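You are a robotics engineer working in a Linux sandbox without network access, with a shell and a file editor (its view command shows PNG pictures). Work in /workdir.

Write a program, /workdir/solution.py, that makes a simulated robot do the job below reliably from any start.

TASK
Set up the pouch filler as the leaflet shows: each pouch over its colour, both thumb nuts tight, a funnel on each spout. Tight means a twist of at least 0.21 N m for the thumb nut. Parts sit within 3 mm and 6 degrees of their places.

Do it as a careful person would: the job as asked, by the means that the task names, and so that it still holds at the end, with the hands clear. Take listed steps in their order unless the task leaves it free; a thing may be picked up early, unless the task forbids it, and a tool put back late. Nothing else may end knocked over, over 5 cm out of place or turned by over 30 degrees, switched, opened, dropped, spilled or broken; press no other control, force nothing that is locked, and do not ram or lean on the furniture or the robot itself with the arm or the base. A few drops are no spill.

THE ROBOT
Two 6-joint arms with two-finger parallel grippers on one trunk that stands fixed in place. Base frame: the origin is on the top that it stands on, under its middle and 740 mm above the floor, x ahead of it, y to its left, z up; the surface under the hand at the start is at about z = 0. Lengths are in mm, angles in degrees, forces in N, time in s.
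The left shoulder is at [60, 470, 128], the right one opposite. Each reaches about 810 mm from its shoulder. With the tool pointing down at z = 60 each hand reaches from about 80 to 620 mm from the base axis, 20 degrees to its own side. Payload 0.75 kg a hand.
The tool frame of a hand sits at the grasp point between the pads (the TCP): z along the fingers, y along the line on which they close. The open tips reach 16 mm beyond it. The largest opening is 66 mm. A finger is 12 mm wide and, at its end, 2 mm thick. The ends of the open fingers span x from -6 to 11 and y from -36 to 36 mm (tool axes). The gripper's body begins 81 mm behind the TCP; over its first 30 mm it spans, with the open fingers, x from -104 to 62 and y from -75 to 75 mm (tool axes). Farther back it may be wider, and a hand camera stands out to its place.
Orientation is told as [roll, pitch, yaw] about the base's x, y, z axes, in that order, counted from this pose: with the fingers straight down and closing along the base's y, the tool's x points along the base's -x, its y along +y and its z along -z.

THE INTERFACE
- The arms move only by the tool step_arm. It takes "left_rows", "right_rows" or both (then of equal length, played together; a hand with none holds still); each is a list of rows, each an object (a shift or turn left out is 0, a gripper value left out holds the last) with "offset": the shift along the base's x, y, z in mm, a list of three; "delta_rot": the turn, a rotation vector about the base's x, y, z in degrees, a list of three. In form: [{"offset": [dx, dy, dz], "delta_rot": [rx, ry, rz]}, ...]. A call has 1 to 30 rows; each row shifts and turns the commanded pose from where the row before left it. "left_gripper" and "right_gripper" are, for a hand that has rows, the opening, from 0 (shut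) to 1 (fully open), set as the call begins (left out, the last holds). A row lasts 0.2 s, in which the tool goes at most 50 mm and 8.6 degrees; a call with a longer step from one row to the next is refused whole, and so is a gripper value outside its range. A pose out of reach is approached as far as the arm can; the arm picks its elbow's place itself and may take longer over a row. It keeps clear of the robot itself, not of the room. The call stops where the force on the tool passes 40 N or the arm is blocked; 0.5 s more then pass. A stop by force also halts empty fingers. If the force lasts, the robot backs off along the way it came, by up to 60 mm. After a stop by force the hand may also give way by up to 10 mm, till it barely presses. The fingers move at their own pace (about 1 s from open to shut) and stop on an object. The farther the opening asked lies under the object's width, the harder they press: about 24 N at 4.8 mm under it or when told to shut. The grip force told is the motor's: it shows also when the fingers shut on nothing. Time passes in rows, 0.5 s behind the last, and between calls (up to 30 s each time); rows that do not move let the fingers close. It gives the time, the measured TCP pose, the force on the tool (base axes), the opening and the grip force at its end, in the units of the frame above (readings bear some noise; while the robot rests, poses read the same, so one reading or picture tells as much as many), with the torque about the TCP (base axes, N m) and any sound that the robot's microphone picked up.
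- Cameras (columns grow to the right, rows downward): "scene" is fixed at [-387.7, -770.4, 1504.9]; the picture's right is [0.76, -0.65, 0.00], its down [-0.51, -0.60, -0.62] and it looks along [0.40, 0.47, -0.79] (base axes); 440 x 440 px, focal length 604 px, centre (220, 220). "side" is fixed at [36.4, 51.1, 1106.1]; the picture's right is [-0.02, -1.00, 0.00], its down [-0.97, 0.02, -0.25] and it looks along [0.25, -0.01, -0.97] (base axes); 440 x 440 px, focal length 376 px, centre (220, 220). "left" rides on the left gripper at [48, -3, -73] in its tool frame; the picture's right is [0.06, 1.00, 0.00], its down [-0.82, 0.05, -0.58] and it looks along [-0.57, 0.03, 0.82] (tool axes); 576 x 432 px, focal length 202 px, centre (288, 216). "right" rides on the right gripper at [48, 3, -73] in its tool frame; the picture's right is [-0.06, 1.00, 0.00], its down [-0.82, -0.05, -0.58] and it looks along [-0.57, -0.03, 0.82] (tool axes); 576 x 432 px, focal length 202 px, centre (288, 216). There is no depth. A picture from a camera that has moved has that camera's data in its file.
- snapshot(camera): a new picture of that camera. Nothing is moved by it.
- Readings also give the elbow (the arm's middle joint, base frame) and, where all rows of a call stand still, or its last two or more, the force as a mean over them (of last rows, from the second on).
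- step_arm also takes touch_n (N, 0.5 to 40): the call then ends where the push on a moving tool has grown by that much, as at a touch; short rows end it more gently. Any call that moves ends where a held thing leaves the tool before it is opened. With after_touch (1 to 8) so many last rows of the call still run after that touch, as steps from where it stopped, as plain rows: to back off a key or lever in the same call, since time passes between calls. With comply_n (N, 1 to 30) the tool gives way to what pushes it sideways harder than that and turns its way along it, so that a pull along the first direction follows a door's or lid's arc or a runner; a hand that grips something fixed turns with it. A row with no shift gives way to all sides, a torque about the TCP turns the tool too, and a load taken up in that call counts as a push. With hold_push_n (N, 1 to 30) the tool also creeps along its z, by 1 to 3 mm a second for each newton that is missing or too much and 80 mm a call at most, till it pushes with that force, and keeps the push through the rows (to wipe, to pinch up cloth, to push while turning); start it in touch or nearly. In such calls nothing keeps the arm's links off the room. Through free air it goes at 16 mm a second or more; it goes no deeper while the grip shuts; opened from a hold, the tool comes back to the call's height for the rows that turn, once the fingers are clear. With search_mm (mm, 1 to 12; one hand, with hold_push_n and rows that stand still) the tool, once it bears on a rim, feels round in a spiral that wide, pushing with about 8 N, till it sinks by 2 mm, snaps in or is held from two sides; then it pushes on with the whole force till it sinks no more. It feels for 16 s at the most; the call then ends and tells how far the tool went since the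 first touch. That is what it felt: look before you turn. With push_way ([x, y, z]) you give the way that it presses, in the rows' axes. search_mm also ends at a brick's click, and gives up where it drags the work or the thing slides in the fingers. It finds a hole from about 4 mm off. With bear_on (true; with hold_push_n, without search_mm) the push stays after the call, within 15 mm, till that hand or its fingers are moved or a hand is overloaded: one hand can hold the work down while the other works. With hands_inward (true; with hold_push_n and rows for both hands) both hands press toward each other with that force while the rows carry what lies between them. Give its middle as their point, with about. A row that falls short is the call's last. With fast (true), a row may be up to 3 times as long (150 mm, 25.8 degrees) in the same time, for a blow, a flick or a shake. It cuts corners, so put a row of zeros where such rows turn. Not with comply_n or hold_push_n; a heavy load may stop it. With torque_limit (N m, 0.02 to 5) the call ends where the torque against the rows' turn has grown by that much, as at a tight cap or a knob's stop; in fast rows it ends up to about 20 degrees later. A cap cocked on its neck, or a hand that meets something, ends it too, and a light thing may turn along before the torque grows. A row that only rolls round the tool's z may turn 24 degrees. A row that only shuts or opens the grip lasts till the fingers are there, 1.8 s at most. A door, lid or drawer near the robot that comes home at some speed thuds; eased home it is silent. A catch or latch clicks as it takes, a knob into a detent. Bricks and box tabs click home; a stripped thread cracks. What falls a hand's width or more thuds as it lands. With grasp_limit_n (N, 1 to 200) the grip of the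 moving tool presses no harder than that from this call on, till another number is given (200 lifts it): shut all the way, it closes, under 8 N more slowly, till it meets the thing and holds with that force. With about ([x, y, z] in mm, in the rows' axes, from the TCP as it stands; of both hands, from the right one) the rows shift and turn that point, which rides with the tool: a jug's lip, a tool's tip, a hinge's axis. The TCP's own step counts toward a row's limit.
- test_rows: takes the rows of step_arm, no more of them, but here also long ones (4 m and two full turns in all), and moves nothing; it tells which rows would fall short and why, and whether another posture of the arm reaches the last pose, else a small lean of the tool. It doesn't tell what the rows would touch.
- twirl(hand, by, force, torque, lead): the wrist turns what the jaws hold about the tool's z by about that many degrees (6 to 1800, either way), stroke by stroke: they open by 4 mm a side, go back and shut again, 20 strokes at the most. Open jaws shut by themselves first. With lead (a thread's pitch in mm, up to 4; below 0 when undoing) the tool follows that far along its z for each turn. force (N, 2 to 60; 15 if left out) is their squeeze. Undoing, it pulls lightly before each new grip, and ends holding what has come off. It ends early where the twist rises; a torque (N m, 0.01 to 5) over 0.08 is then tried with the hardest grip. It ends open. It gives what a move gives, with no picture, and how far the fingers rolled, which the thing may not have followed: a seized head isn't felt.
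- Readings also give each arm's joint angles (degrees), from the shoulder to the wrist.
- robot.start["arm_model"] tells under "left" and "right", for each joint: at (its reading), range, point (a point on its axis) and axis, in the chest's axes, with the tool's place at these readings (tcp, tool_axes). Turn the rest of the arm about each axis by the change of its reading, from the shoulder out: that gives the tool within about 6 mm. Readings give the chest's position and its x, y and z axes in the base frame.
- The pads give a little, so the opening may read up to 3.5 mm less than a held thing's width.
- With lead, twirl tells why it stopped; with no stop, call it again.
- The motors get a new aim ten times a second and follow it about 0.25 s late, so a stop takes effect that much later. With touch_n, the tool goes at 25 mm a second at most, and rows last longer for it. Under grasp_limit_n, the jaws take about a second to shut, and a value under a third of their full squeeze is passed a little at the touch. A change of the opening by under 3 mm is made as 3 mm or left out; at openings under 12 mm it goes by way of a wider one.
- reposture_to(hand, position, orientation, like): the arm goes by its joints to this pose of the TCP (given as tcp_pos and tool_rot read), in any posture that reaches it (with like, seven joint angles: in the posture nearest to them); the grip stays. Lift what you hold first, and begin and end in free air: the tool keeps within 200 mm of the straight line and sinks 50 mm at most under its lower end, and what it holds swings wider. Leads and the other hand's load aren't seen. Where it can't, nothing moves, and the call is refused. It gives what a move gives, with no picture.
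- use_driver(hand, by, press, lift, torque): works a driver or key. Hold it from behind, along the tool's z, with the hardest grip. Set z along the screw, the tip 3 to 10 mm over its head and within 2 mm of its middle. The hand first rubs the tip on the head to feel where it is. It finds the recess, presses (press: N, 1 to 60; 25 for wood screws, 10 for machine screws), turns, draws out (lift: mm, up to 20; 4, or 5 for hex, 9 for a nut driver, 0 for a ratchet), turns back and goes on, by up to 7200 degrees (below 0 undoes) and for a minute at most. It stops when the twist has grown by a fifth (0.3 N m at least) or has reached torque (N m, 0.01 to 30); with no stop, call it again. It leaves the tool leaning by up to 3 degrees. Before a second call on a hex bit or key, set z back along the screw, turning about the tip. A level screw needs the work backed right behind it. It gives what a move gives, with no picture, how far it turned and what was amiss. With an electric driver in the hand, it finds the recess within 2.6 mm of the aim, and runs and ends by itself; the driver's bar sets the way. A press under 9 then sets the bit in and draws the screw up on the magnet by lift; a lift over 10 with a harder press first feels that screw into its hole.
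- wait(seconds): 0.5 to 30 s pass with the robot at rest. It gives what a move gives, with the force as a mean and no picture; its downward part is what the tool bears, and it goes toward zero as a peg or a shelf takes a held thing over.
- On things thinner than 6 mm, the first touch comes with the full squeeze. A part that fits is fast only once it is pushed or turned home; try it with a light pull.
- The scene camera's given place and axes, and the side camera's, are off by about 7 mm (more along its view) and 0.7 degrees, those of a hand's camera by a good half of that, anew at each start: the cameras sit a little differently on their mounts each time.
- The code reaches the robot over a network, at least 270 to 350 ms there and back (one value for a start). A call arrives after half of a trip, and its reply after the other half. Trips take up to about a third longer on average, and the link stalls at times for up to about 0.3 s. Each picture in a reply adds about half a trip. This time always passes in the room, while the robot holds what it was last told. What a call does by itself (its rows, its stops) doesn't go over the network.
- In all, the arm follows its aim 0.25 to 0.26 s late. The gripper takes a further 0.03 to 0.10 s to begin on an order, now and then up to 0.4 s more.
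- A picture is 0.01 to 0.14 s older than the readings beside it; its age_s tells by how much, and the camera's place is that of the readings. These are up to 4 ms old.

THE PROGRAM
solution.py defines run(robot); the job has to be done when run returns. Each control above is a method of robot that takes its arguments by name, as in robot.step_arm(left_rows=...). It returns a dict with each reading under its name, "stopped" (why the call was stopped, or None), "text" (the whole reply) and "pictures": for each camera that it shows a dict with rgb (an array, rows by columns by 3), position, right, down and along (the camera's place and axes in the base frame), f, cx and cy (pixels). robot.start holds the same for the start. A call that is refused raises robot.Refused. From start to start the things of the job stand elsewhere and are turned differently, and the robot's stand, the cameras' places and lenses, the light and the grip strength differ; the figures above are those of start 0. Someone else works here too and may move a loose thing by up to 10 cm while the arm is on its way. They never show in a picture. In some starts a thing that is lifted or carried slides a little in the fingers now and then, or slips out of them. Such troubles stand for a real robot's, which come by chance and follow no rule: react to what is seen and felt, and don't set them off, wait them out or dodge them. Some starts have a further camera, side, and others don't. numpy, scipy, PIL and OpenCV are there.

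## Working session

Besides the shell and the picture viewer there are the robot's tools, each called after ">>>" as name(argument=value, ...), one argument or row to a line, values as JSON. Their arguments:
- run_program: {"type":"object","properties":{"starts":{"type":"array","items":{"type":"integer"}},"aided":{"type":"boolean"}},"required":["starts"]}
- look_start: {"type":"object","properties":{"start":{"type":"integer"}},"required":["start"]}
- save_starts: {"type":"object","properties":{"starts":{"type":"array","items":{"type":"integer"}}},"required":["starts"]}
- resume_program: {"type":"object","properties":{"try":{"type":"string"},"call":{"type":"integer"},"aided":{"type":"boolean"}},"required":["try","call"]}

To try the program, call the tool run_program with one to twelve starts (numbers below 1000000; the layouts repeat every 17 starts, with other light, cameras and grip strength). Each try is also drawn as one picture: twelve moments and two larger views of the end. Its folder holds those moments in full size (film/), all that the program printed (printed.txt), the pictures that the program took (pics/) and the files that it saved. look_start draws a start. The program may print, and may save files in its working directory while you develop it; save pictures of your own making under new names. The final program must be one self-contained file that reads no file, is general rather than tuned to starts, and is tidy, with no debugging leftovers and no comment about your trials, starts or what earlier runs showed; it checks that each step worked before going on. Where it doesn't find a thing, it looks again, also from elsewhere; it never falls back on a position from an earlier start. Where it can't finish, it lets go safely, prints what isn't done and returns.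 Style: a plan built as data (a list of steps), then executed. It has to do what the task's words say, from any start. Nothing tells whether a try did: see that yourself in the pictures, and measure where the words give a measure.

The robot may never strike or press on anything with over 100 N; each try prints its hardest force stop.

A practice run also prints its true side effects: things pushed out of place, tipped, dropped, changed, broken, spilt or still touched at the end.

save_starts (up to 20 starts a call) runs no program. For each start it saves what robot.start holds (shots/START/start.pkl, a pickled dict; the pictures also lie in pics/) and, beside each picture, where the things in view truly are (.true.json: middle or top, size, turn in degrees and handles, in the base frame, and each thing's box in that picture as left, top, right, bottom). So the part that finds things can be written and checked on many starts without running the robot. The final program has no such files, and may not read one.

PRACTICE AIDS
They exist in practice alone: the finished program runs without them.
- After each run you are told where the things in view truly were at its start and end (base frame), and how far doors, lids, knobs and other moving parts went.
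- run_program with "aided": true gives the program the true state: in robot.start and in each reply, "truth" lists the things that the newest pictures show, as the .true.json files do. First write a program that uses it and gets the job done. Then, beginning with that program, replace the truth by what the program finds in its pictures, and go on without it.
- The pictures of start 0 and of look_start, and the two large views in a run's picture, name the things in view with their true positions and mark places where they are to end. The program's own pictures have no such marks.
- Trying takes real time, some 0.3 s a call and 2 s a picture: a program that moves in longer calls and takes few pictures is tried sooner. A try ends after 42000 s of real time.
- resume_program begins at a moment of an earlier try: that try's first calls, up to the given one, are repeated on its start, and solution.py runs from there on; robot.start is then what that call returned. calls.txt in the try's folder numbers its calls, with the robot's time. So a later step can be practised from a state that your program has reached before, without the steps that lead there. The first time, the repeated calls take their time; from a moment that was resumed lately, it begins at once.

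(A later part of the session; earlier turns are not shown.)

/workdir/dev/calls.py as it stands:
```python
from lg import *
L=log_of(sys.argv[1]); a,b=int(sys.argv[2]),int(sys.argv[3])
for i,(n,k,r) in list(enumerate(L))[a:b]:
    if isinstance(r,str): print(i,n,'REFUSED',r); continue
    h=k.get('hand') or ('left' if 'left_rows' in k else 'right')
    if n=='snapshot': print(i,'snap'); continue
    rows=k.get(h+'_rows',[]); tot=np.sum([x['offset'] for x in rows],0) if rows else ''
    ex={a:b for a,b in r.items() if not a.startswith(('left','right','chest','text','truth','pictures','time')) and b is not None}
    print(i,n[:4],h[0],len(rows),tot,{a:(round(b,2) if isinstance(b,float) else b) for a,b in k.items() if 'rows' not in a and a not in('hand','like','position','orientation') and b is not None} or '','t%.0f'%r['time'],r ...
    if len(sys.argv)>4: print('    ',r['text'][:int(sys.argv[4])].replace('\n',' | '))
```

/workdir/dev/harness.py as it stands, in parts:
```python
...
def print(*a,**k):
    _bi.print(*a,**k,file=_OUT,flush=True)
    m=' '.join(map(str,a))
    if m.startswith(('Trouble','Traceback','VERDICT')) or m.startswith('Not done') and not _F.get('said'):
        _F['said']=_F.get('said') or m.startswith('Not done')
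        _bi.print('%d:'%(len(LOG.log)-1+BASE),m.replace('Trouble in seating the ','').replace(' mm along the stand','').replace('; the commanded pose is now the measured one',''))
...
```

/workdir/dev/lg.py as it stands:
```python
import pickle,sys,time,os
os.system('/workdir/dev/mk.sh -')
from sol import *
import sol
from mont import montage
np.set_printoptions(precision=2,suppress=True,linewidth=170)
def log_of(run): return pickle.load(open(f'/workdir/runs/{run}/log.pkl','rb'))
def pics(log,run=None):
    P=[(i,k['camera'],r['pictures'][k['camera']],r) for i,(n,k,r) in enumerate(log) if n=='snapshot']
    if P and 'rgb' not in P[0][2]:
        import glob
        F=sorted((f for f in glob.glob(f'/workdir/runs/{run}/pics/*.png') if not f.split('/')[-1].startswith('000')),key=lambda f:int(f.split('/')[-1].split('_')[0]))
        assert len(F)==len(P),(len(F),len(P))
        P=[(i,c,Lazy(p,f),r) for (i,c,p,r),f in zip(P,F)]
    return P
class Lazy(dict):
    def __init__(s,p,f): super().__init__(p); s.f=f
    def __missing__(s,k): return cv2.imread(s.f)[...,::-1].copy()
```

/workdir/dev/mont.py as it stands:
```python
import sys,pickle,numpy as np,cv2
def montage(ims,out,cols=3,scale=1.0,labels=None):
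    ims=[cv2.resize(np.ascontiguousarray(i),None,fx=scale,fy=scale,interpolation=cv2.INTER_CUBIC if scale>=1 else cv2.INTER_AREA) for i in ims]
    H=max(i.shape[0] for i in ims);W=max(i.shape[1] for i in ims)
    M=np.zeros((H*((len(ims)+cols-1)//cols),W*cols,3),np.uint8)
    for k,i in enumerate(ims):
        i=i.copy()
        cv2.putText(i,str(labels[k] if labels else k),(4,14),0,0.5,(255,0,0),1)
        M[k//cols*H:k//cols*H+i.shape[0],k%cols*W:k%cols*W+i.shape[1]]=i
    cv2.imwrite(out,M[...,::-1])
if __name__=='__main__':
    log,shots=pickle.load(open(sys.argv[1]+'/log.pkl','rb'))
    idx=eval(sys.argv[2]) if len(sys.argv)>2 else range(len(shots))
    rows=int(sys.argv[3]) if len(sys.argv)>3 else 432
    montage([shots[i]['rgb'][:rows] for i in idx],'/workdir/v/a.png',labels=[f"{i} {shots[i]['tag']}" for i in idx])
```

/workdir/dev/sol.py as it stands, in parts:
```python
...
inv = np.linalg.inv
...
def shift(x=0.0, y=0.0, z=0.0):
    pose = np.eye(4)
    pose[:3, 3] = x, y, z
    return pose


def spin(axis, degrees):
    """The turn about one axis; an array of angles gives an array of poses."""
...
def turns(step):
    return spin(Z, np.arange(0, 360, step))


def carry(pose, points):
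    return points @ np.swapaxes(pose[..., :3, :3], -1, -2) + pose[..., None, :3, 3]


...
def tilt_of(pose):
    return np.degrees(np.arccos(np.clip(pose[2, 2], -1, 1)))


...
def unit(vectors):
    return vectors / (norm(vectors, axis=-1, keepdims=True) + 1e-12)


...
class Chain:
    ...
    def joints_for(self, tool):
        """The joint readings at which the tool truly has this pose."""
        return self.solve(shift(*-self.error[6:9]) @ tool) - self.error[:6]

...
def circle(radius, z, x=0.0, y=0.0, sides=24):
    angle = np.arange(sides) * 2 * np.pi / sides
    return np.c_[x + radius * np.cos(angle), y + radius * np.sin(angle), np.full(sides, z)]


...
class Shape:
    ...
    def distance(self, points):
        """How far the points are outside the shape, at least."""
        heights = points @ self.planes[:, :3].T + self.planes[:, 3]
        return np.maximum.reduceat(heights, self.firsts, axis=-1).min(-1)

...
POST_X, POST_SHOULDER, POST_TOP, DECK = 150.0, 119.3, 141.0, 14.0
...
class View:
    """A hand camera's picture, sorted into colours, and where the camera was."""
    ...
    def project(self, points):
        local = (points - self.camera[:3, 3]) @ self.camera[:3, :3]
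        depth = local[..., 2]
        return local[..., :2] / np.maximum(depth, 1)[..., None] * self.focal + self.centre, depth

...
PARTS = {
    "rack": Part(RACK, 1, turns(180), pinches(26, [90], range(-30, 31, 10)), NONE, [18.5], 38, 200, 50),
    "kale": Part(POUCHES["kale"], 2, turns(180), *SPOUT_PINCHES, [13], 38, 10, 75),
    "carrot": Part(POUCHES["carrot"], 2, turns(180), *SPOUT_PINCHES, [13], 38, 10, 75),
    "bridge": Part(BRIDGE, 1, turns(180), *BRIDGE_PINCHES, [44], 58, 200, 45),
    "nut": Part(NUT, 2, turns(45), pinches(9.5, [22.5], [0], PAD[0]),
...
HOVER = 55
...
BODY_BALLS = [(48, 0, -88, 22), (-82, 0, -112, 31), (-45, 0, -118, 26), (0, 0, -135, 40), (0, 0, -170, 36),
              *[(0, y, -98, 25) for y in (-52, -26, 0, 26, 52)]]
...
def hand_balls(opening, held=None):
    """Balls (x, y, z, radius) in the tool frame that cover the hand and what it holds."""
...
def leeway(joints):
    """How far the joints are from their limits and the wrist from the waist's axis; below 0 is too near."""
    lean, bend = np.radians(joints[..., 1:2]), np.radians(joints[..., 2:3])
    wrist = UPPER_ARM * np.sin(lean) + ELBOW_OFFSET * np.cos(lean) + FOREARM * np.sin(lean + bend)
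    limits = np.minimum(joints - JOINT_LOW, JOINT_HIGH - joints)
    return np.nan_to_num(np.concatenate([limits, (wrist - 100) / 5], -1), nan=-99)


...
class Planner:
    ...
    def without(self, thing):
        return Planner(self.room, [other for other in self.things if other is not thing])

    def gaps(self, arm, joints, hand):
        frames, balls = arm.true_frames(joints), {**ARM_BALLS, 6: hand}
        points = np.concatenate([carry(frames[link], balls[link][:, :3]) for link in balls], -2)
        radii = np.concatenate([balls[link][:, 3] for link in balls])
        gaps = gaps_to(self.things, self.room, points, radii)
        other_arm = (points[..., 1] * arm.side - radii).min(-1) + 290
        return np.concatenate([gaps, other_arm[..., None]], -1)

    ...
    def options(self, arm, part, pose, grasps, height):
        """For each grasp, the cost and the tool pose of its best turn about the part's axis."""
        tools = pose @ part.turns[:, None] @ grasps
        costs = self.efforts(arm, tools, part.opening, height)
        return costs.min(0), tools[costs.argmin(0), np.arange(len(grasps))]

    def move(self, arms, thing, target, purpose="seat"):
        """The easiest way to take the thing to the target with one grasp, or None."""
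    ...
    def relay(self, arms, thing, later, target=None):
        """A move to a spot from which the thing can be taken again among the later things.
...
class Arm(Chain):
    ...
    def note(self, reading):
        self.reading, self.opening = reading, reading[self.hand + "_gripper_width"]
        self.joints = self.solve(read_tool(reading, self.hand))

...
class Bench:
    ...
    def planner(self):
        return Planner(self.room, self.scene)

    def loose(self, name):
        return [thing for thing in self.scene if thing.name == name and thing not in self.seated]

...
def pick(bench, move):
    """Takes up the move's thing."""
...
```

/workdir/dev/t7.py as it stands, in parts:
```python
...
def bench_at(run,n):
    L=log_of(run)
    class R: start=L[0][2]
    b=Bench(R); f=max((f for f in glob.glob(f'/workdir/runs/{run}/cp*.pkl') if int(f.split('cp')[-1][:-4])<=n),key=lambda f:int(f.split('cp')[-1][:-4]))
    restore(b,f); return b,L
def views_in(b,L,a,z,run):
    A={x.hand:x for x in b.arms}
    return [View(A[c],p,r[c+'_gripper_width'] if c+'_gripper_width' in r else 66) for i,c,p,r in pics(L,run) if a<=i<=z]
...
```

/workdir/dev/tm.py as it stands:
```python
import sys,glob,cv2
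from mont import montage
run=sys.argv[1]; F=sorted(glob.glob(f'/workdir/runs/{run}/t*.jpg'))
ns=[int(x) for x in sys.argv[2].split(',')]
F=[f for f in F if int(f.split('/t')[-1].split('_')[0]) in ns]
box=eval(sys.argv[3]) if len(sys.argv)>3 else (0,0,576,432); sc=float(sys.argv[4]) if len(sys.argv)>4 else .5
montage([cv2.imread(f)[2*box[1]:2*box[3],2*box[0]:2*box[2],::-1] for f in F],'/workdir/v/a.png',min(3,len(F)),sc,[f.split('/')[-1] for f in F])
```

View /workdir/v/a.png

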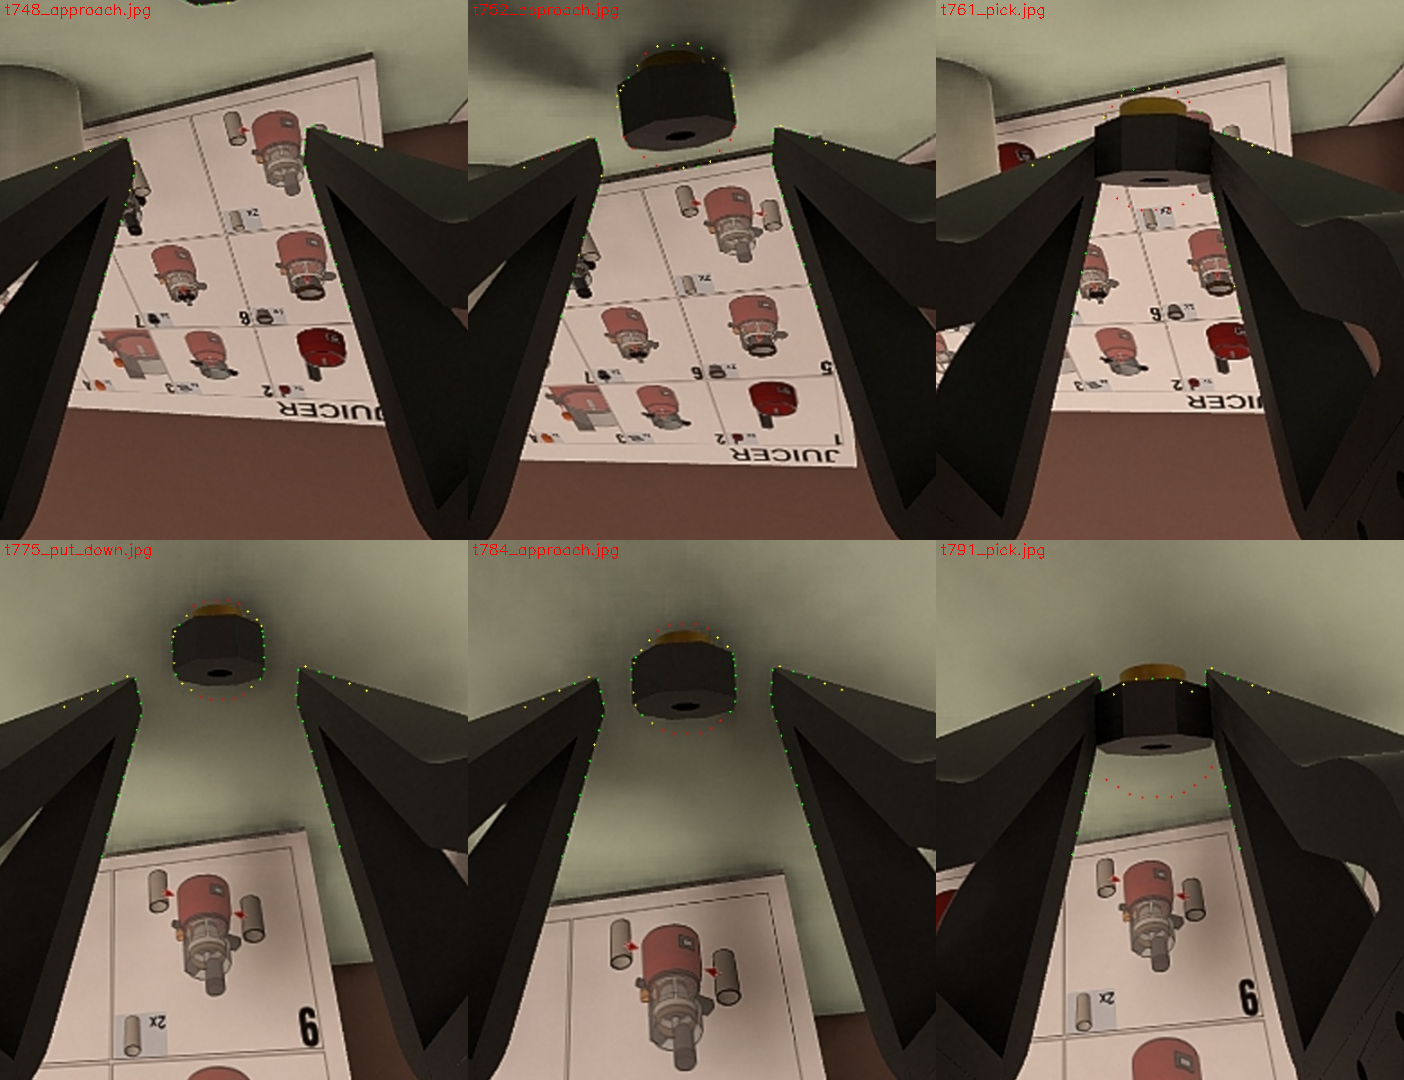

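```bash
cd /workdir/dev; cat > t21.py <<'E'
from t7 import *
b,L=bench_at('023_start60',1433)
t=b.loose('nut')[0]; tgt=b.stand.pose@shift(-150,0,POST_TOP-4.6); P=b.planner.without(t); part=PARTS['nut']
print(tgt[:3,3],t.pose[:3,3],tilt_of(t.pose))
for a in b.arms:
    print(a.hand,P.options(a,part,t.pose,part.grasps,HOVER)[0],P.options(a,part,tgt,part.grasps,40)[0])
    tools=tgt@part.turns[:,None]@part.grasps
    j=np.stack([a.joints_for(shift(z=z)@tools) for z in np.linspace(0,40,4)],-2)
    print(leeway(j).min(-2)[:,0].round())
    print(P.gaps(a,j[:,0],hand_balls(46)).min(-2).round())
print([x.name for x in P.things])
for x in b.seated: print(x.name,(inv(b.stand.pose)@x.pose)[:3,3].round(1),tilt_of(x.pose))
E
python t21.py; python calls.py 023_start62 205 300 | cut -c1-170 | tail -32
```

```text
[360.64 -17.09 136.62] [ 472.09 -149.37    0.23] 7.246521702720399e-05
left [inf] [inf]
[[111. -99. -99. -99. -99. -99. -99.]
 [111. -99. -99. -99. -99. -99. -99.]
 [111. -99. -99. -99. -99. -99. -99.]
 [111. -99. -99. -99. -99. -99. -99.]
 [111. -99. -99. -99. -99. -99. -99.]
 [111. -99. -99. -99. -99. -99. -99.]
 [111. -99. -99. -99. -99. -99. -99.]
 [111. -99. -99. -99. -99. -99. -99.]]
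[[nan nan nan nan nan nan nan nan nan nan nan nan nan nan nan nan nan nan]
 [nan nan nan nan nan nan nan nan nan nan nan nan nan nan nan nan nan nan]
 [nan nan nan nan nan nan nan nan nan nan nan nan nan nan nan nan nan nan]
 [nan nan nan nan nan nan nan nan nan nan nan nan nan nan nan nan nan nan]
 [nan nan nan nan nan nan nan nan nan nan nan nan nan nan nan nan nan nan]
 [nan nan nan nan nan nan nan nan nan nan nan nan nan nan nan nan nan nan]
 [nan nan nan nan nan nan nan nan nan nan nan nan nan nan nan nan nan nan]
 [nan nan nan nan nan nan nan nan nan nan nan nan nan nan nan nan nan nan]]
right [0.] [inf]
[[113. -99. -99. -99. -99. -99. -99.]
 [113. -99. -99. -99. -99. -99. -99.]
 [113. -99. -99. -99. -99. -99. -99.]
 [113. -99. -99. -99. -99. -99. -99.]
 [113. -99. -99. -99. -99. -99. -99.]
 [113. -99. -99. -99. -99. -99. -99.]
 [113. -99. -99. -99. -99. -99. -99.]
 [113. -99. -99. -99. -99. -99. -99.]]
[[nan nan nan nan nan nan nan nan nan nan nan nan nan nan nan nan nan nan]
 [nan nan nan nan nan nan nan nan nan nan nan nan nan nan nan nan nan nan]
 [nan nan nan nan nan nan nan nan nan nan nan nan nan nan nan nan nan nan]
 [nan nan nan nan nan nan nan nan nan nan nan nan nan nan nan nan nan nan]
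 [nan nan nan nan nan nan nan nan nan nan nan nan nan nan nan nan nan nan]
 [nan nan nan nan nan nan nan nan nan nan nan nan nan nan nan nan nan nan]
 [nan nan nan nan nan nan nan nan nan nan nan nan nan nan nan nan nan nan]
 [nan nan nan nan nan nan nan nan nan nan nan nan nan nan nan nan nan nan]]
['bridge', 'leaflet', 'leaflet', 'stand', 'holder', 'kale', 'carrot', 'carrot', 'funnel', 'funnel', 'funnel', 'funnel', 'nut', 'rack', 'kale']
rack [-0. -0.  8.] 0.21317307049177714
kale [83.9 -1.  11.8] 0.21308233959543404
kale [29.5  0.3 12.5] 0.213717059997491
carrot [-28.5   1.4  12.1] 0.21393517669831535
carrot [-86.6  -1.7  12.1] 0.21340175037257092
bridge [ -0.   -0.  119.3] 0.21317307049519654
nut [150.   -0.  129.3] 0.21317307049519654
268 snap
269 step r 19 [ 10.05 -99.62  -7.35] {'right_gripper': 1.0} t572 [-35.1, -244.3, 228.5] [-1.3, 0.6, 1.0] w 66.0 0.0 
270 snap
271 step r 12 [-81.92  77.53 -34.84] {'right_gripper': 1.0} t576 [-113.2, -168.1, 190.1] [3.6, -1.3, -0.3] w 66.0 0.1 
272 snap
273 step r 8 [113.64 -60.73  82.44]  t580 [-5.7, -224.1, 274.2] [-1.1, 3.3, 1.7] w 66.0 0.2 
274 step r 14 [ 330.61 -174.04   32.06]  t583 [328.1, -402.1, 300.8] [-0.2, 0.2, -0.7] w 66.0 0.0 
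275 step l 24 [-212.21 -487.89 -115.14] {'left_gripper': 1.0} t589 [115.4, -84.0, 182.8] [-0.4, 4.5, -0.9] w 65.5 0.0 
276 snap
277 step l 6 [ 21.78 -20.35  31.96] {'left_gripper': 1.0} t592 [137.9, -106.9, 215.0] [-1.4, 4.4, -1.9] w 65.5 0.0 
278 step l 5 [-49.24   2.18   6.65] {'left_gripper': 1.0} t594 [89.7, -108.0, 207.7] [1.0, -6.5, 0.8] w 65.5 0.0 
279 snap
280 step l 5 [  0.2   -1.91 -12.59]  t605 [89.8, -108.0, 209.7] [-1.1, 3.1, -1.2] w 65.5 0.0 
281 step l 3 [0. 0. 0.] {'left_gripper': 1.0} t606 [89.8, -108.0, 209.6] [-0.8, 2.5, -0.5] w 65.5 0.0 
282 step l 2 [ 0.57 -0.68  2.85]  t608 [90.1, -108.0, 212.3] [-1.8, 5.8, -3.0] w 65.5 0.0 
283 step l 5 [-1.05  0.54 19.45]  t609 [89.4, -109.9, 227.7] [0.2, -3.6, 1.6] w 65.5 0.0 
284 step l 7 [ 61.11 -14.85   4.91] {'left_gripper': 1.0} t612 [147.9, -125.5, 221.5] [1.4, -6.3, 1.8] w 65.5 0.2 
285 step l 18 [158.41 412.16  62.63] {'left_gripper': 1.0} t616 [310.5, 285.6, 301.6] [2.4, 0.0, 2.2] w 65.5 0.1 
286 snap
287 step l 8 [  22.07 -169.64  -43.9 ] {'left_gripper': 1.0} t619 [328.7, 123.6, 258.4] [-0.9, 3.1, -1.6] w 65.5 0.1 
288 snap
289 step l 10 [76.46 87.19 47.6 ] {'left_gripper': 1.0} t623 [407.7, 201.5, 299.7] [2.9, -2.7, 1.7] w 65.5 0.0 
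290 snap
291 step l 12 [  0.9  163.97  -2.45] {'left_gripper': 1.0} t627 [409.5, 368.3, 301.1] [2.3, -0.8, 1.0] w 65.5 0.0 
292 snap
293 step l 8 [-26.25   2.89  14.37] {'left_gripper': 1.0} t630 [380.1, 372.4, 318.7] [-2.5, -0.1, -1.4] w 65.5 0.1 
294 snap
295 step l 9 [ -55.91 -196.72  -91.36] {'left_gripper': 1.0} t633 [323.8, 177.8, 231.8] [0.4, 0.0, 1.0] w 65.5 0.0 
296 snap
297 step l 16 [-146.46   -3.32   78.09] {'left_gripper': 1.0} t638 [180.3, 171.1, 300.3] [-0.4, -0.5, -1.0] w 65.5 0.0 
298 snap
299 step l 10 [173.19 -98.87 -67.1 ] {'left_gripper': 1.0} t642 [350.7, 74.5, 240.5] [-0.4, -1.4, 2.0] w 65.5 0.1 /workdir/dev/sol.py:832: RuntimeWarning: invalid value encountered in cast
  cells = ((points[..., :2] - GRID[0, 0]) / CELL).round().astype(int).clip(0, np.array(GRID.shape[:2]) - 1)
```

```bash
cd /workdir/dev; cat > t22.py <<'E'
from t7 import *
L=log_of('023_start60')
for j in L[0][2]['arm_model']['right']['joints'] if 'joints' in L[0][2]['arm_model']['right'] else L[0][2]['arm_model']['right'].items(): print(j)
import glob,re
for d in sorted(glob.glob('/workdir/runs/0*'),key=lambda d:int(d.split('start')[-1])%17):
    run=d.split('/')[-1]
    try:
        f=sorted(glob.glob(d+'/cp*.pkl'))[0]; b,L=bench_at(run,int(f.split('cp')[-1][:-4]))
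    except Exception as e: continue
    out=[]
    for x in (150,-150):
        tool=b.stand.pose@shift(x,0,POST_TOP-4.6)@PARTS['nut'].grasps[0]
        out.append([[np.round(a.joints_for(shift(z=h)@tool)[2]) for h in (0,55)] for a in b.arms])
    mn=min(r[h+'_joint angles'][3] for n,k,r in L if isinstance(r,dict) and 'left_joint angles' in r for h in('left','right'))
    print(run,int(run.split('start')[-1])%17,b.stand.pose[:2,3].round(),np.array(out).reshape(2,4).tolist(),'min elbow',mn)
E
python t22.py
```

```text
('at', [52.75, 20.0, 0.0, 64.9, 0.03, 95.93, 52.35])
('range', [[-175.0, 175.0], [-104.0, 70.0], [0.0, 0.0], [2.0, 178.0], [-175.0, 175.0], [-105.0, 126.0], [-175.0, 175.0]])
('point', [[60.0, -470.0, -48.0], [60.0, -470.0, 0.0], [60.0, -470.0, 0.0], [156.0, -343.8, 261.6], [276.5, -185.2, 279.4], [336.8, -105.9, 288.3], [335.9, -107.1, 183.5]])
('axis', [[0.0, 0.0, 1.0], [-0.796, 0.6053, 0.0], [0.0, 0.0, 0.0], [-0.796, 0.6053, 0.0], [0.6029, 0.7929, 0.089], [-0.796, 0.6052, 0.0005], [-0.0092, -0.0112, -0.9999]])
('slides', [False, False, False, False, False, False, False])
('tcp', [335.1, -108.2, 88.5])
('tool_axes', [[-0.9999, -0.0063, 0.0084], [-0.0064, 0.9999, -0.0112], [-0.0084, -0.0112, -0.9999]])
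021_start51 0 [363.  47.] [[90.0, 81.0, nan, nan], [nan, nan, 68.0, 56.0]] min elbow 36.5
020_start34 0 [364.  47.] [[90.0, 81.0, nan, nan], [nan, nan, 68.0, 56.0]] min elbow 30.0
023_start52 1 [362.  -2.] [[80.0, 70.0, nan, nan], [nan, nan, 81.0, 71.0]] min elbow 31.6
020_start35 1 [363.  -2.] [[80.0, 70.0, nan, nan], [nan, nan, 81.0, 71.0]] min elbow 39.0
021_start53 2 [364. -10.] [[79.0, 69.0, nan, nan], [nan, nan, 83.0, 73.0]] min elbow 36.8
020_start36 2 [364.  -9.] [[79.0, 70.0, nan, nan], [nan, nan, 83.0, 73.0]] min elbow 35.4
020_start37 3 [355.  18.] [[80.0, 70.0, nan, nan], [nan, nan, 71.0, 60.0]] min elbow 29.8
021_start54 3 [355. -13.] [[79.0, 69.0, nan, nan], [nan, nan, 84.0, 75.0]] min elbow 33.9
023_start55 4 [353.  -6.] [[82.0, 72.0, nan, nan], [nan, nan, 84.0, 74.0]] min elbow 23.8
020_start38 4 [354.  -5.] [[82.0, 73.0, nan, nan], [nan, nan, 84.0, 74.0]] min elbow 29.9
023_start56 5 [352.  11.] [[85.0, 76.0, nan, nan], [nan, nan, 81.0, 72.0]] min elbow 35.2
020_start39 5 [352.  10.] [[85.0, 75.0, nan, nan], [nan, nan, 82.0, 72.0]] min elbow 36.4
023_start57 6 [359.   3.] [[80.0, 71.0, nan, nan], [nan, nan, 83.0, 73.0]] min elbow 36.8
020_start40 6 [361.   5.] [[81.0, 71.0, nan, nan], [nan, nan, 83.0, 73.0]] min elbow 32.4
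020_start41 7 [360.  -3.] [[82.0, 72.0, nan, nan], [nan, nan, 82.0, 73.0]] min elbow 32.6
023_start58 7 [360.  -3.] [[82.0, 72.0, nan, nan], [nan, nan, 82.0, 73.0]] min elbow 29.1
020_start42 8 [305.  13.] [[94.0, 85.0, nan, nan], [nan, nan, 88.0, 79.0]] min elbow 36.0
023_start59 8 [306.  12.] [[94.0, 85.0, nan, nan], [nan, nan, 88.0, 79.0]] min elbow 37.3
023_start60 9 [355. 132.] [[105.0, 96.0, nan, nan], [nan, nan, 36.0, nan]] min elbow 33.3
021_start43 9 [354. 132.] [[105.0, 96.0, nan, nan], [nan, nan, 36.0, nan]] min elbow 38.7
021_start44 10 [345.   5.] [[86.0, 76.0, nan, nan], [nan, nan, 83.0, 74.0]] min elbow 36.3
023_start61 10 [345.   6.] [[86.0, 77.0, nan, nan], [nan, nan, 83.0, 74.0]] min elbow 34.8
021_start45 11 [377. -12.] [[77.0, 66.0, nan, nan], [nan, nan, 79.0, 69.0]] min elbow 35.4
023_start62 11 [377. -11.] [[77.0, 67.0, nan, nan], [nan, nan, 78.0, 68.0]] min elbow 27.2
021_start46 12 [362.  -1.] [[81.0, 71.0, nan, nan], [nan, nan, 82.0, 72.0]] min elbow 36.2
023_start63 12 [361.  -1.] [[81.0, 71.0, nan, nan], [nan, nan, 82.0, 72.0]] min elbow 39.1
021_start47 13 [354. -16.] [[78.0, 68.0, nan, nan], [nan, nan, 87.0, 78.0]] min elbow 36.8
023_start64 13 [354. -18.] [[78.0, 68.0, nan, nan], [nan, nan, 87.0, 78.0]] min elbow 36.1
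021_start48 14 [353.  12.] [[85.0, 76.0, nan, nan], [nan, nan, 80.0, 70.0]] min elbow 30.5
021_start49 15 [367.  -6.] [[80.0, 70.0, nan, nan], [nan, nan, 80.0, 70.0]] min elbow 32.9
021_start50 16 [349.  11.] [[86.0, 77.0, nan, nan], [nan, nan, 80.0, 70.0]] min elbow 37.0
```

```bash
cd /workdir/dev; grep -l "no free way" ../runs/*/out.txt; python calls.py 023_start60 936 945 | cut -c1-200;  python calls.py 023_start60 1005 1022 | cut -c1-260; python tm.py 023_start60 936,1005,1008 "(100,0,480,400)" 0.6
```

```text
../runs/023_start62/out.txt
936 snap
937 step r 2 [ 0.19 -1.68 -9.19]  t1808 [575.3, -147.4, 47.2] [2.7, 3.9, 2.4] w 0.0 5.7 
938 step r 5 [ -0.2   -3.97 -19.48]  t1810 [576.4, -146.7, 47.7] [-5.6, -0.3, 10.5] w 0.0 5.6 
939 step r 2 [ 0.11 -3.49 -5.25]  t1811 [576.5, -146.9, 46.8] [-6.9, 0.9, 9.6] w 0.0 5.4 
940 step r 2 [ 0.2  -1.52 -2.1 ]  t1812 [574.5, -147.0, 45.5] [-9.0, -1.3, 11.2] w 0.0 5.8 
941 step r 2 [ 1.48 -3.31 -3.68]  t1814 [574.6, -147.0, 45.7] [-14.7, -1.8, 16.1] w 0.0 5.1 
942 step r 2 [ 0.07 -2.5  -5.65]  t1815 [575.4, -146.4, 45.9] [-14.7, -2.4, 20.2] w 0.0 5.1 
943 step r 7 [-4.49 24.61 27.04]  t1817 [575.5, -145.8, 46.3] [-7.0, -4.1, 0.7] w 0.0 5.2 
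944 step r 3 [0. 0. 0.] {'right_gripper': 0.23} t1819 [575.3, -144.8, 46.4] [-7.5, -3.3, 2.8] w 15.1 0.0 
1005 snap
1006 step r 5 [-1.43  5.83 -9.47]  t1935 [542.9, -137.9, 29.6] [-1.0, -1.9, 0.7] w 0.0 6.6 
1007 step r 5 [ 3.4   0.15 13.68]  t1937 [542.9, -136.6, 29.6] [0.4, 0.9, -1.8] w 0.0 6.9 
1008 snap
1009 step r 5 [  1.47   0.17 -17.56]  t1940 [546.7, -136.8, 26.0] [-1.5, -1.4, 0.5] w 0.0 7.2 
1010 step r 2 [ 3.1  -1.49 -7.71]  t1941 [548.0, -137.1, 20.6] [-3.6, -2.5, 3.3] w 0.0 7.3 
1011 step r 2 [-0.38  0.11 -1.96]  t1942 [548.7, -136.3, 20.5] [-3.7, -3.0, 4.2] w 0.0 6.6 
1012 step r 2 [-1.45 -1.81 -2.96]  t1943 [549.5, -135.3, 20.1] [-3.9, -0.9, 7.0] w 0.0 6.9 
1013 step r 2 [-1.61 -1.97 -1.69]  t1945 [549.5, -135.3, 20.2] [4.7, 4.0, 6.3] w 0.0 7.1 
1014 step r 2 [-1.08 -1.15 -1.35]  t1946 [549.5, -135.5, 20.2] [5.6, 4.2, 7.1] w 0.0 7.1 
1015 step r 2 [-3.3   1.22 -1.77]  t1947 [549.0, -136.1, 20.5] [5.7, 2.8, 7.5] w 0.0 6.7 
1016 step r 9 [55.24 -1.45 -0.91]  t1949 [561.9, -128.2, 20.5] [0.5, -0.6, 0.3] w 0.0 0.1 {'stopped': 'stopped in row 6 (right hand): the force on the tool passed its limit at 40 N (the readings are from after the stop); the commanded pose is now the measured 
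1017 repo r 0   t1950 [561.8, -128.1, 20.5] [0.4, 0.3, 0.9] w 0.0 0.0 {'stops so far': '1, the hardest at 40 N'}
1018 step r 2 [-0.1  0.1 -0. ]  t1951 [561.8, -128.1, 20.4] [0.9, 0.5, -0.4] w 0.0 0.1 {'stops so far': '1, the hardest at 40 N'}
1019 step r 3 [0. 0. 0.] {'right_gripper': 0.23} t1953 [561.7, -127.9, 20.3] [-0.1, 0.4, 0.3] w 15.1 0.2 {'stops so far': '1, the hardest at 40 N'}
1020 step r 5 [ 0.9   0.58 15.26]  t1955 [560.3, -129.5, 20.5] [-0.3, -0.2, -2.6] w 15.1 0.0 {'stops so far': '1, the hardest at 40 N'}
1021 step r 6 [ 0.77  0.37 21.76]  t1957 [562.0, -127.5, 41.3] [0.0, -0.3, -1.8] w 15.1 0.1 {'stops so far': '1, the hardest at 40 N'}
```

View /workdir/v/a.png

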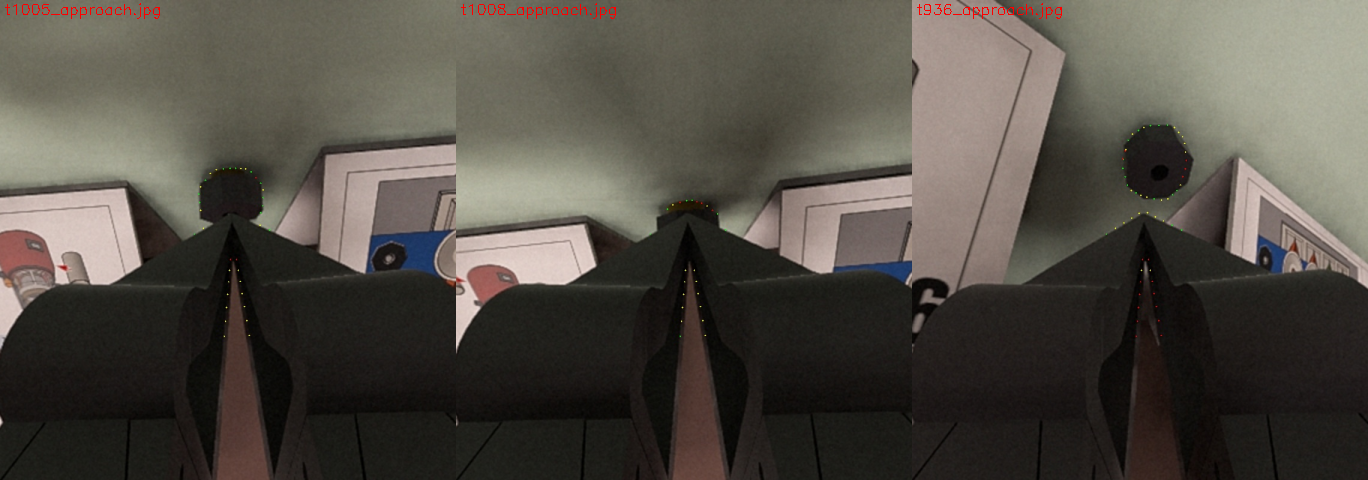

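```bash
cd /workdir/dev; cat > t21.py <<'E'
from t7 import *
b,L=bench_at('023_start60',924)
T={t['name']+str(t['centre']):t for e in L[:60] if isinstance(e[2],dict) for t in e[2].get('truth') or []}
for t in T.values():
    if not any(k in t['name'] for k in ('nut','pouch','funnel','bridge','rack')): print({k:v for k,v in t.items() if k in('name','centre','size','yaw','tilt')})
for t in b.scene:
    if t.name=='leaflet': print(t.shape.corners.round().tolist())
a=b.arms[1]; P=b.planner; print([x.name for x in P.things],b.room.back)
for n in 937,941:
    a.note(L[n][2]); print(P.gaps(a,a.joints,hand_balls(0)).round(), a.tool.round(2))
    hb=hand_balls(0); p=carry(a.tool,hb[:,:3])
    for t in b.scene:
        if t.name=='leaflet':
            d=t.shape.distance(p)-hb[:,3]; i=d.argmin(); print(d[i],hb[i],p[i])
t=b.loose('nut')[0]; t.pose=shift(567,-134,0)@spin(Z,8)
for tt in (t.pose,):
    m=P.move(b.arms,t,tt,'relay'); print(m and (m.cost,m.pick.round(2)))
m=P.relay(b.arms,t,P.without(t)); print(m.cost,m.pick.round(2)); print(P.without(t).gaps(a,a.joints_for(m.pick),hand_balls(46)).round())
E
python t21.py
```

```text
{'name': 'filling stand', 'centre': [357.0, 128.0, 71.0], 'size': [335.0, 131.0, 141.0], 'yaw': -88.0, 'tilt': 0}
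{'name': 'pusher', 'centre': [398.0, -355.0, 39.0], 'size': [50.0, 50.0, 78.0], 'yaw': -90.0, 'tilt': 0}
{'name': 'auger', 'centre': [288.0, -360.0, 49.0], 'size': [73.0, 73.0, 98.0], 'yaw': -90.0, 'tilt': 0}
{'name': 'beaker', 'centre': [488.0, -365.0, 50.0], 'size': [57.0, 56.0, 100.0], 'yaw': -90.0, 'tilt': 0}
{'name': 'wiper cage', 'centre': [283.0, -475.0, 36.0], 'size': [107.0, 107.0, 71.0], 'yaw': -90.0, 'tilt': 0}
{'name': 'strainer', 'centre': [423.0, -475.0, 43.0], 'size': [95.0, 95.0, 85.0], 'yaw': -90.0, 'tilt': 0}
{'name': 'leaflet', 'centre': [645.0, 107.0, 133.0], 'size': [420.0, 193.0, 265.0], 'yaw': -91.0, 'tilt': 0}
[[556.0, -668.0, 0.0], [749.0, -668.0, 0.0], [749.0, -668.0, 265.0], [556.0, -180.0, 0.0], [749.0, -180.0, 0.0], [749.0, -180.0, 265.0]]
[[552.0, -100.0, 0.0], [745.0, -100.0, 0.0], [745.0, -100.0, 265.0], [552.0, 336.0, 0.0], [745.0, 336.0, 0.0], [745.0, 336.0, 265.0]]
['bridge', 'leaflet', 'leaflet', 'stand', 'holder', 'kale', 'carrot', 'carrot', 'nut', 'funnel', 'funnel', 'funnel', 'funnel', 'nut', 'rack', 'kale'] 756.0
[ 36.  75. 115.  14.  29.  74. 436. 247. 189. 139.   8. 474. 643. 369. 604. 371. 124. 301. 394.] [[  -0.73   -0.65    0.21  578.03]
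 [  -0.56    0.75    0.36 -139.76]
 [  -0.39    0.15   -0.91   54.44]
 [   0.      0.      0.      1.  ]]
14.47380678100178 [  9.   -23.75 -18.21   1.3 ] [ 583.04 -169.11   63.92]
28.863894809980092 [  0.1  13.4 -36.8  16.3] [ 561.52 -143.18   89.79]
[ 34.  74. 116.  15.  28.  73. 436. 247. 189. 138.   7. 474. 644. 369. 604. 372. 123. 302. 394.] [[  -0.74   -0.64    0.21  577.35]
 [  -0.55    0.76    0.36 -139.36]
 [  -0.39    0.16   -0.91   52.93]
 [   0.      0.      0.      1.  ]]
14.353905366480898 [  9.   -23.75 -18.21   1.3 ] [ 581.99 -168.82   62.28]
28.013619809994964 [ -82.    0. -112.   31.] [ 614.84 -135.23  186.52]
(np.float64(11.411333619581796), array([[  -0.81,   -0.51,    0.29,  566.45],
       [  -0.48,    0.86,    0.17, -134.32],
       [  -0.34,    0.  ,   -0.94,   24.86],
       [   0.  ,    0.  ,    0.  ,    1.  ]]))
5.842181963317063 [[  -0.81   -0.51    0.29  566.45]
 [  -0.48    0.86    0.17 -134.32]
 [  -0.34    0.     -0.94   24.86]
 [   0.      0.      0.      1.  ]]
[  6.  76.  91.   3.   7.  60. 414. 225. 167. 109. 452. 621. 357. 582. 349.  94. 279. 372.]
```

View /workdir/runs/023_start60/pics/000_scene.png

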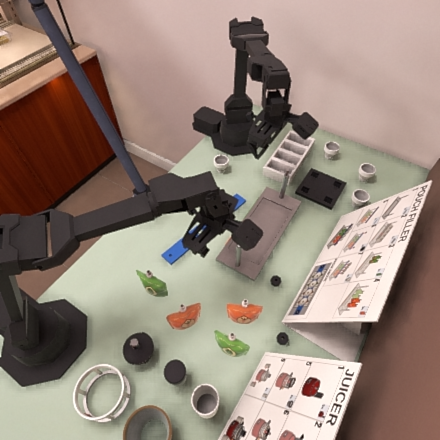

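```bash
cd /workdir/dev; cat > t21.py <<'E'
from t7 import *
run='023_start60'
b,L=bench_at(run,924)
ims=[]
def wire(v,im):
    for t in b.scene:
        if t.name=='leaflet':
            c=t.shape.corners
            for i,j in((0,3),(0,2),(3,5),(2,5),(0,1),(3,4)):
                p,d=v.project(np.linspace(c[i],c[j],150))
                for q in p[d>20]: cv2.circle(im,tuple(q.round().astype(int)),1,(255,255,0),-1)
    return im
V=views_in(b,L,930,990,run)
for v in [V[0],V[2]]+[V[k] for k in (16,17,18,22,24,25,26)]:
    ims.append(wire(v,v.image[...,:3].copy()))
montage(ims,'/workdir/v/a.png',3,.85)
E
python t21.py
```

```text
Traceback (most recent call last):
  File "/workdir/dev/t21.py", line 14, in <module>
    for v in [V[0],V[2]]+[V[k] for k in (16,17,18,22,24,25,26)]:
                          ~^^^
IndexError: list index out of range
```

View /workdir/v/a.png

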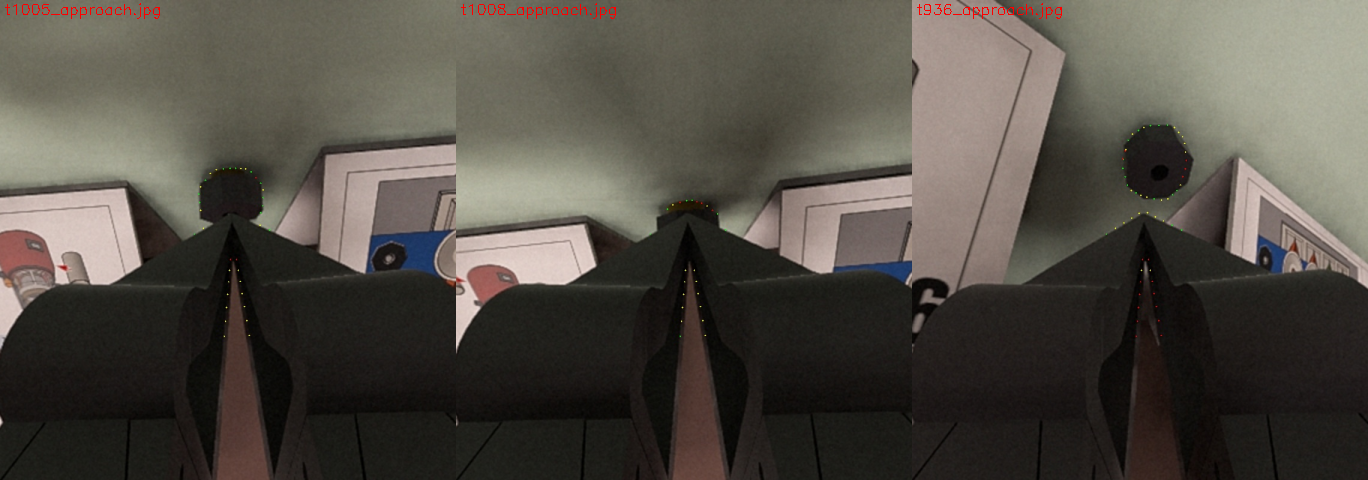

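```bash
cd /workdir/dev; sed -i 's/(16,17,18,22,24,25,26)/(16,17,18,22)/; s/930,990/930,997/' t21.py; python t21.py
```

```text
(no output)
```

View /workdir/v/a.png

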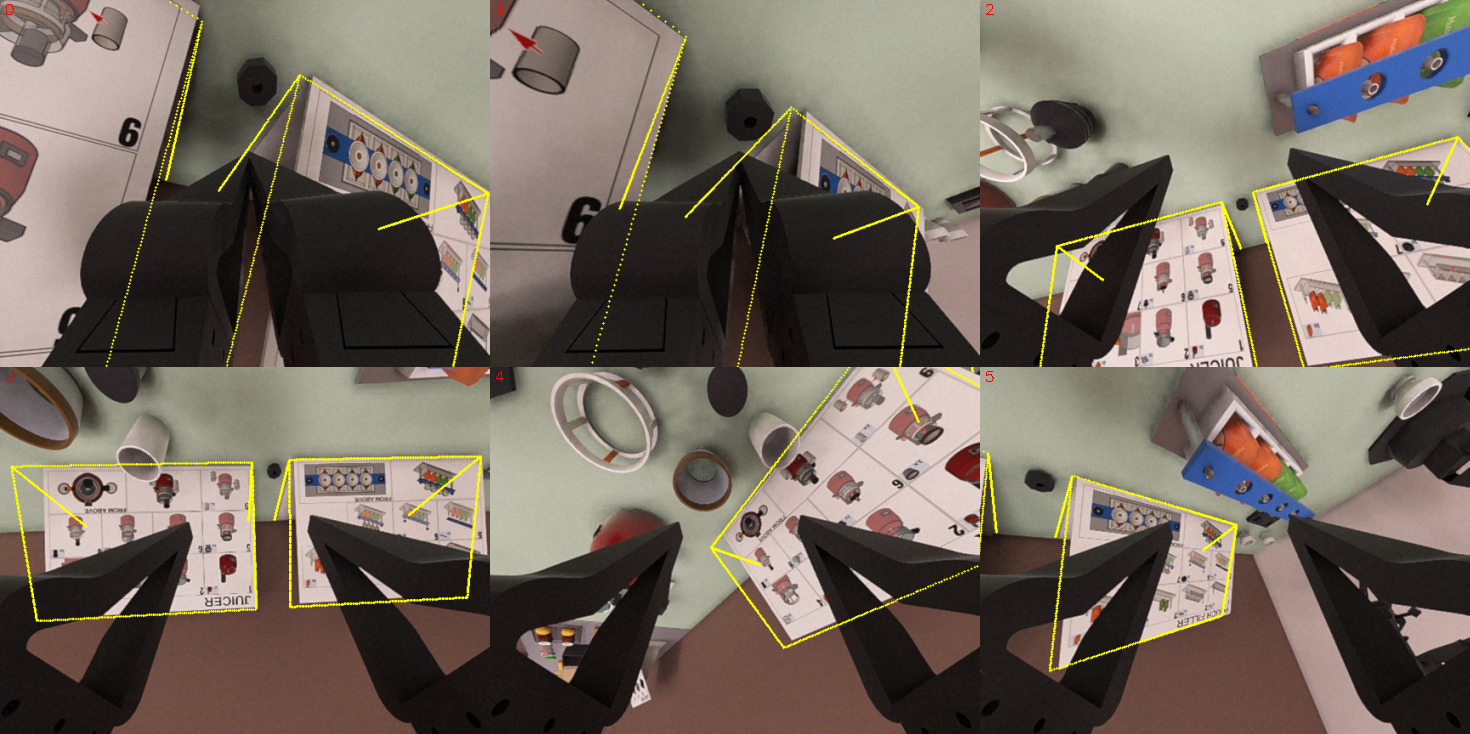

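```bash
cd /workdir/dev; cat > t21.py <<'E'
from t7 import *
run='023_start60'
b,L=bench_at(run,924); a=b.arms[1]; a.note(L[941][2]); a.slip=np.zeros(6)
z=np.arange(40,240,15.)
for y,x0 in(-180,556),(-200,556),(-98,550):
    print(carry(inv(a.tool),np.c_[x0+.728*z,y+0*z,z]).round().astype(int).tolist())
for n in range(937,944):
    r=L[n][2]; print(r['right_force'],r['right_wrist_torque'],r['right_joint angles'])
F=np.array(L[942][2]['right_force'])-L[937][2]['right_force']; T=np.array(L[942][2]['right_wrist_torque'])-L[937][2]['right_wrist_torque']
p=np.cross(F,T)/(F@F)*1000
print('line of force (tool frame)',[(a.tool[:3,:3].T@(p+unit(F)*s)).round().tolist() for s in(-60,-30,0,30,60)])
E
python t21.py; ls ../runs/023_start60/film | head -20
```

```text
[[21, -37, -1], [7, -42, -12], [-7, -47, -24], [-21, -51, -35], [-34, -56, -47], [-48, -61, -58], [-62, -65, -69], [-76, -70, -81], [-90, -75, -92], [-104, -79, -104], [-118, -84, -115], [-132, -89, -126], [-146, -93, -138], [-159, -98, -149]]
[[32, -53, -8], [18, -57, -20], [4, -62, -31], [-10, -67, -42], [-23, -71, -54], [-37, -76, -65], [-51, -80, -77], [-65, -85, -88], [-79, -90, -99], [-93, -94, -111], [-107, -99, -122], [-121, -104, -133], [-135, -108, -145], [-148, -113, -156]]
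[[-19, 28, 27], [-33, 24, 16], [-47, 19, 4], [-61, 14, -7], [-75, 10, -18], [-89, 5, -30], [-103, 0, -41], [-117, -4, -52], [-130, -9, -64], [-144, -14, -75], [-158, -18, -87], [-172, -23, -98], [-186, -28, -109], [-200, -32, -121]]
[2.7, 3.9, 2.4] [-0.25, -0.18, -0.09] [28.5, 44.0, 0.0, 59.4, 12.6, 58.3, -17.5]
[-5.6, -0.3, 10.5] [-0.75, -0.83, -0.54] [28.5, 43.8, 0.0, 59.9, 12.9, 57.4, -17.3]
[-6.9, 0.9, 9.6] [-0.74, -0.94, -0.45] [28.6, 43.6, 0.0, 60.3, 12.7, 56.8, -17.6]
[-9.0, -1.3, 11.2] [-0.91, -1.18, -0.64] [28.6, 43.8, 0.0, 60.3, 13.0, 57.4, -17.4]
[-14.7, -1.8, 16.1] [-1.1, -1.54, -0.91] [28.6, 44.1, 0.0, 59.6, 12.7, 58.2, -16.6]
[-14.7, -2.4, 20.2] [-1.4, -1.87, -1.39] [28.6, 44.1, 0.0, 59.6, 12.6, 57.8, -16.1]
[-7.0, -4.1, 0.7] [0.04, -0.34, -0.31] [28.7, 44.3, 0.0, 59.0, 12.7, 58.4, -15.5]
line of force (tool frame) [[-42.0, -102.0, 9.0], [-31.0, -92.0, -16.0], [-20.0, -81.0, -42.0], [-9.0, -71.0, -68.0], [2.0, -60.0, -94.0]]
00_0s.png
01_55s.png
02_171s.png
03_281s.png
04_437s.png
05_709s.png
06_1081s.png
07_1329s.png
08_1635s.png
09_2017s.png
10_2754s.png
11_3132s.png
```

```bash
cd /workdir/dev; cat > t21.py <<'E'
from t7 import *
run='023_start60'
b,L=bench_at(run,924); ims=[]; seen=set()
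P=pics(L,run)
for i,c,p,r in P:
    w=next(L[k][2][c+'_gripper_width'] for k in range(i,0,-1) if isinstance(L[k][2],dict) and c+'_gripper_width' in L[k][2])
    key=int(w//9)
    if c=='right' and key not in seen and w<50:
        seen.add(key); v=View(b.arms[1],p,w); im=(255*(p['rgb']/255.)**.5).astype(np.uint8)
        hb=hand_balls(w)
        for x,y,z,rad in hb[len(BODY_BALLS):]:
            q,d=v.project(carry(v.tool,np.array([[x,y,z]])))
            if d[0]>10: cv2.circle(im,tuple(q[0].round().astype(int)),int(max(1,rad*202/d[0])),(255,255,0),1)
        ims.append((w,im))
ims.sort(key=lambda x:x[0])
montage([i for w,i in ims],'/workdir/v/a.png',2,1.2,[w for w,i in ims])
E
python t21.py
```

```text
(no output)
```

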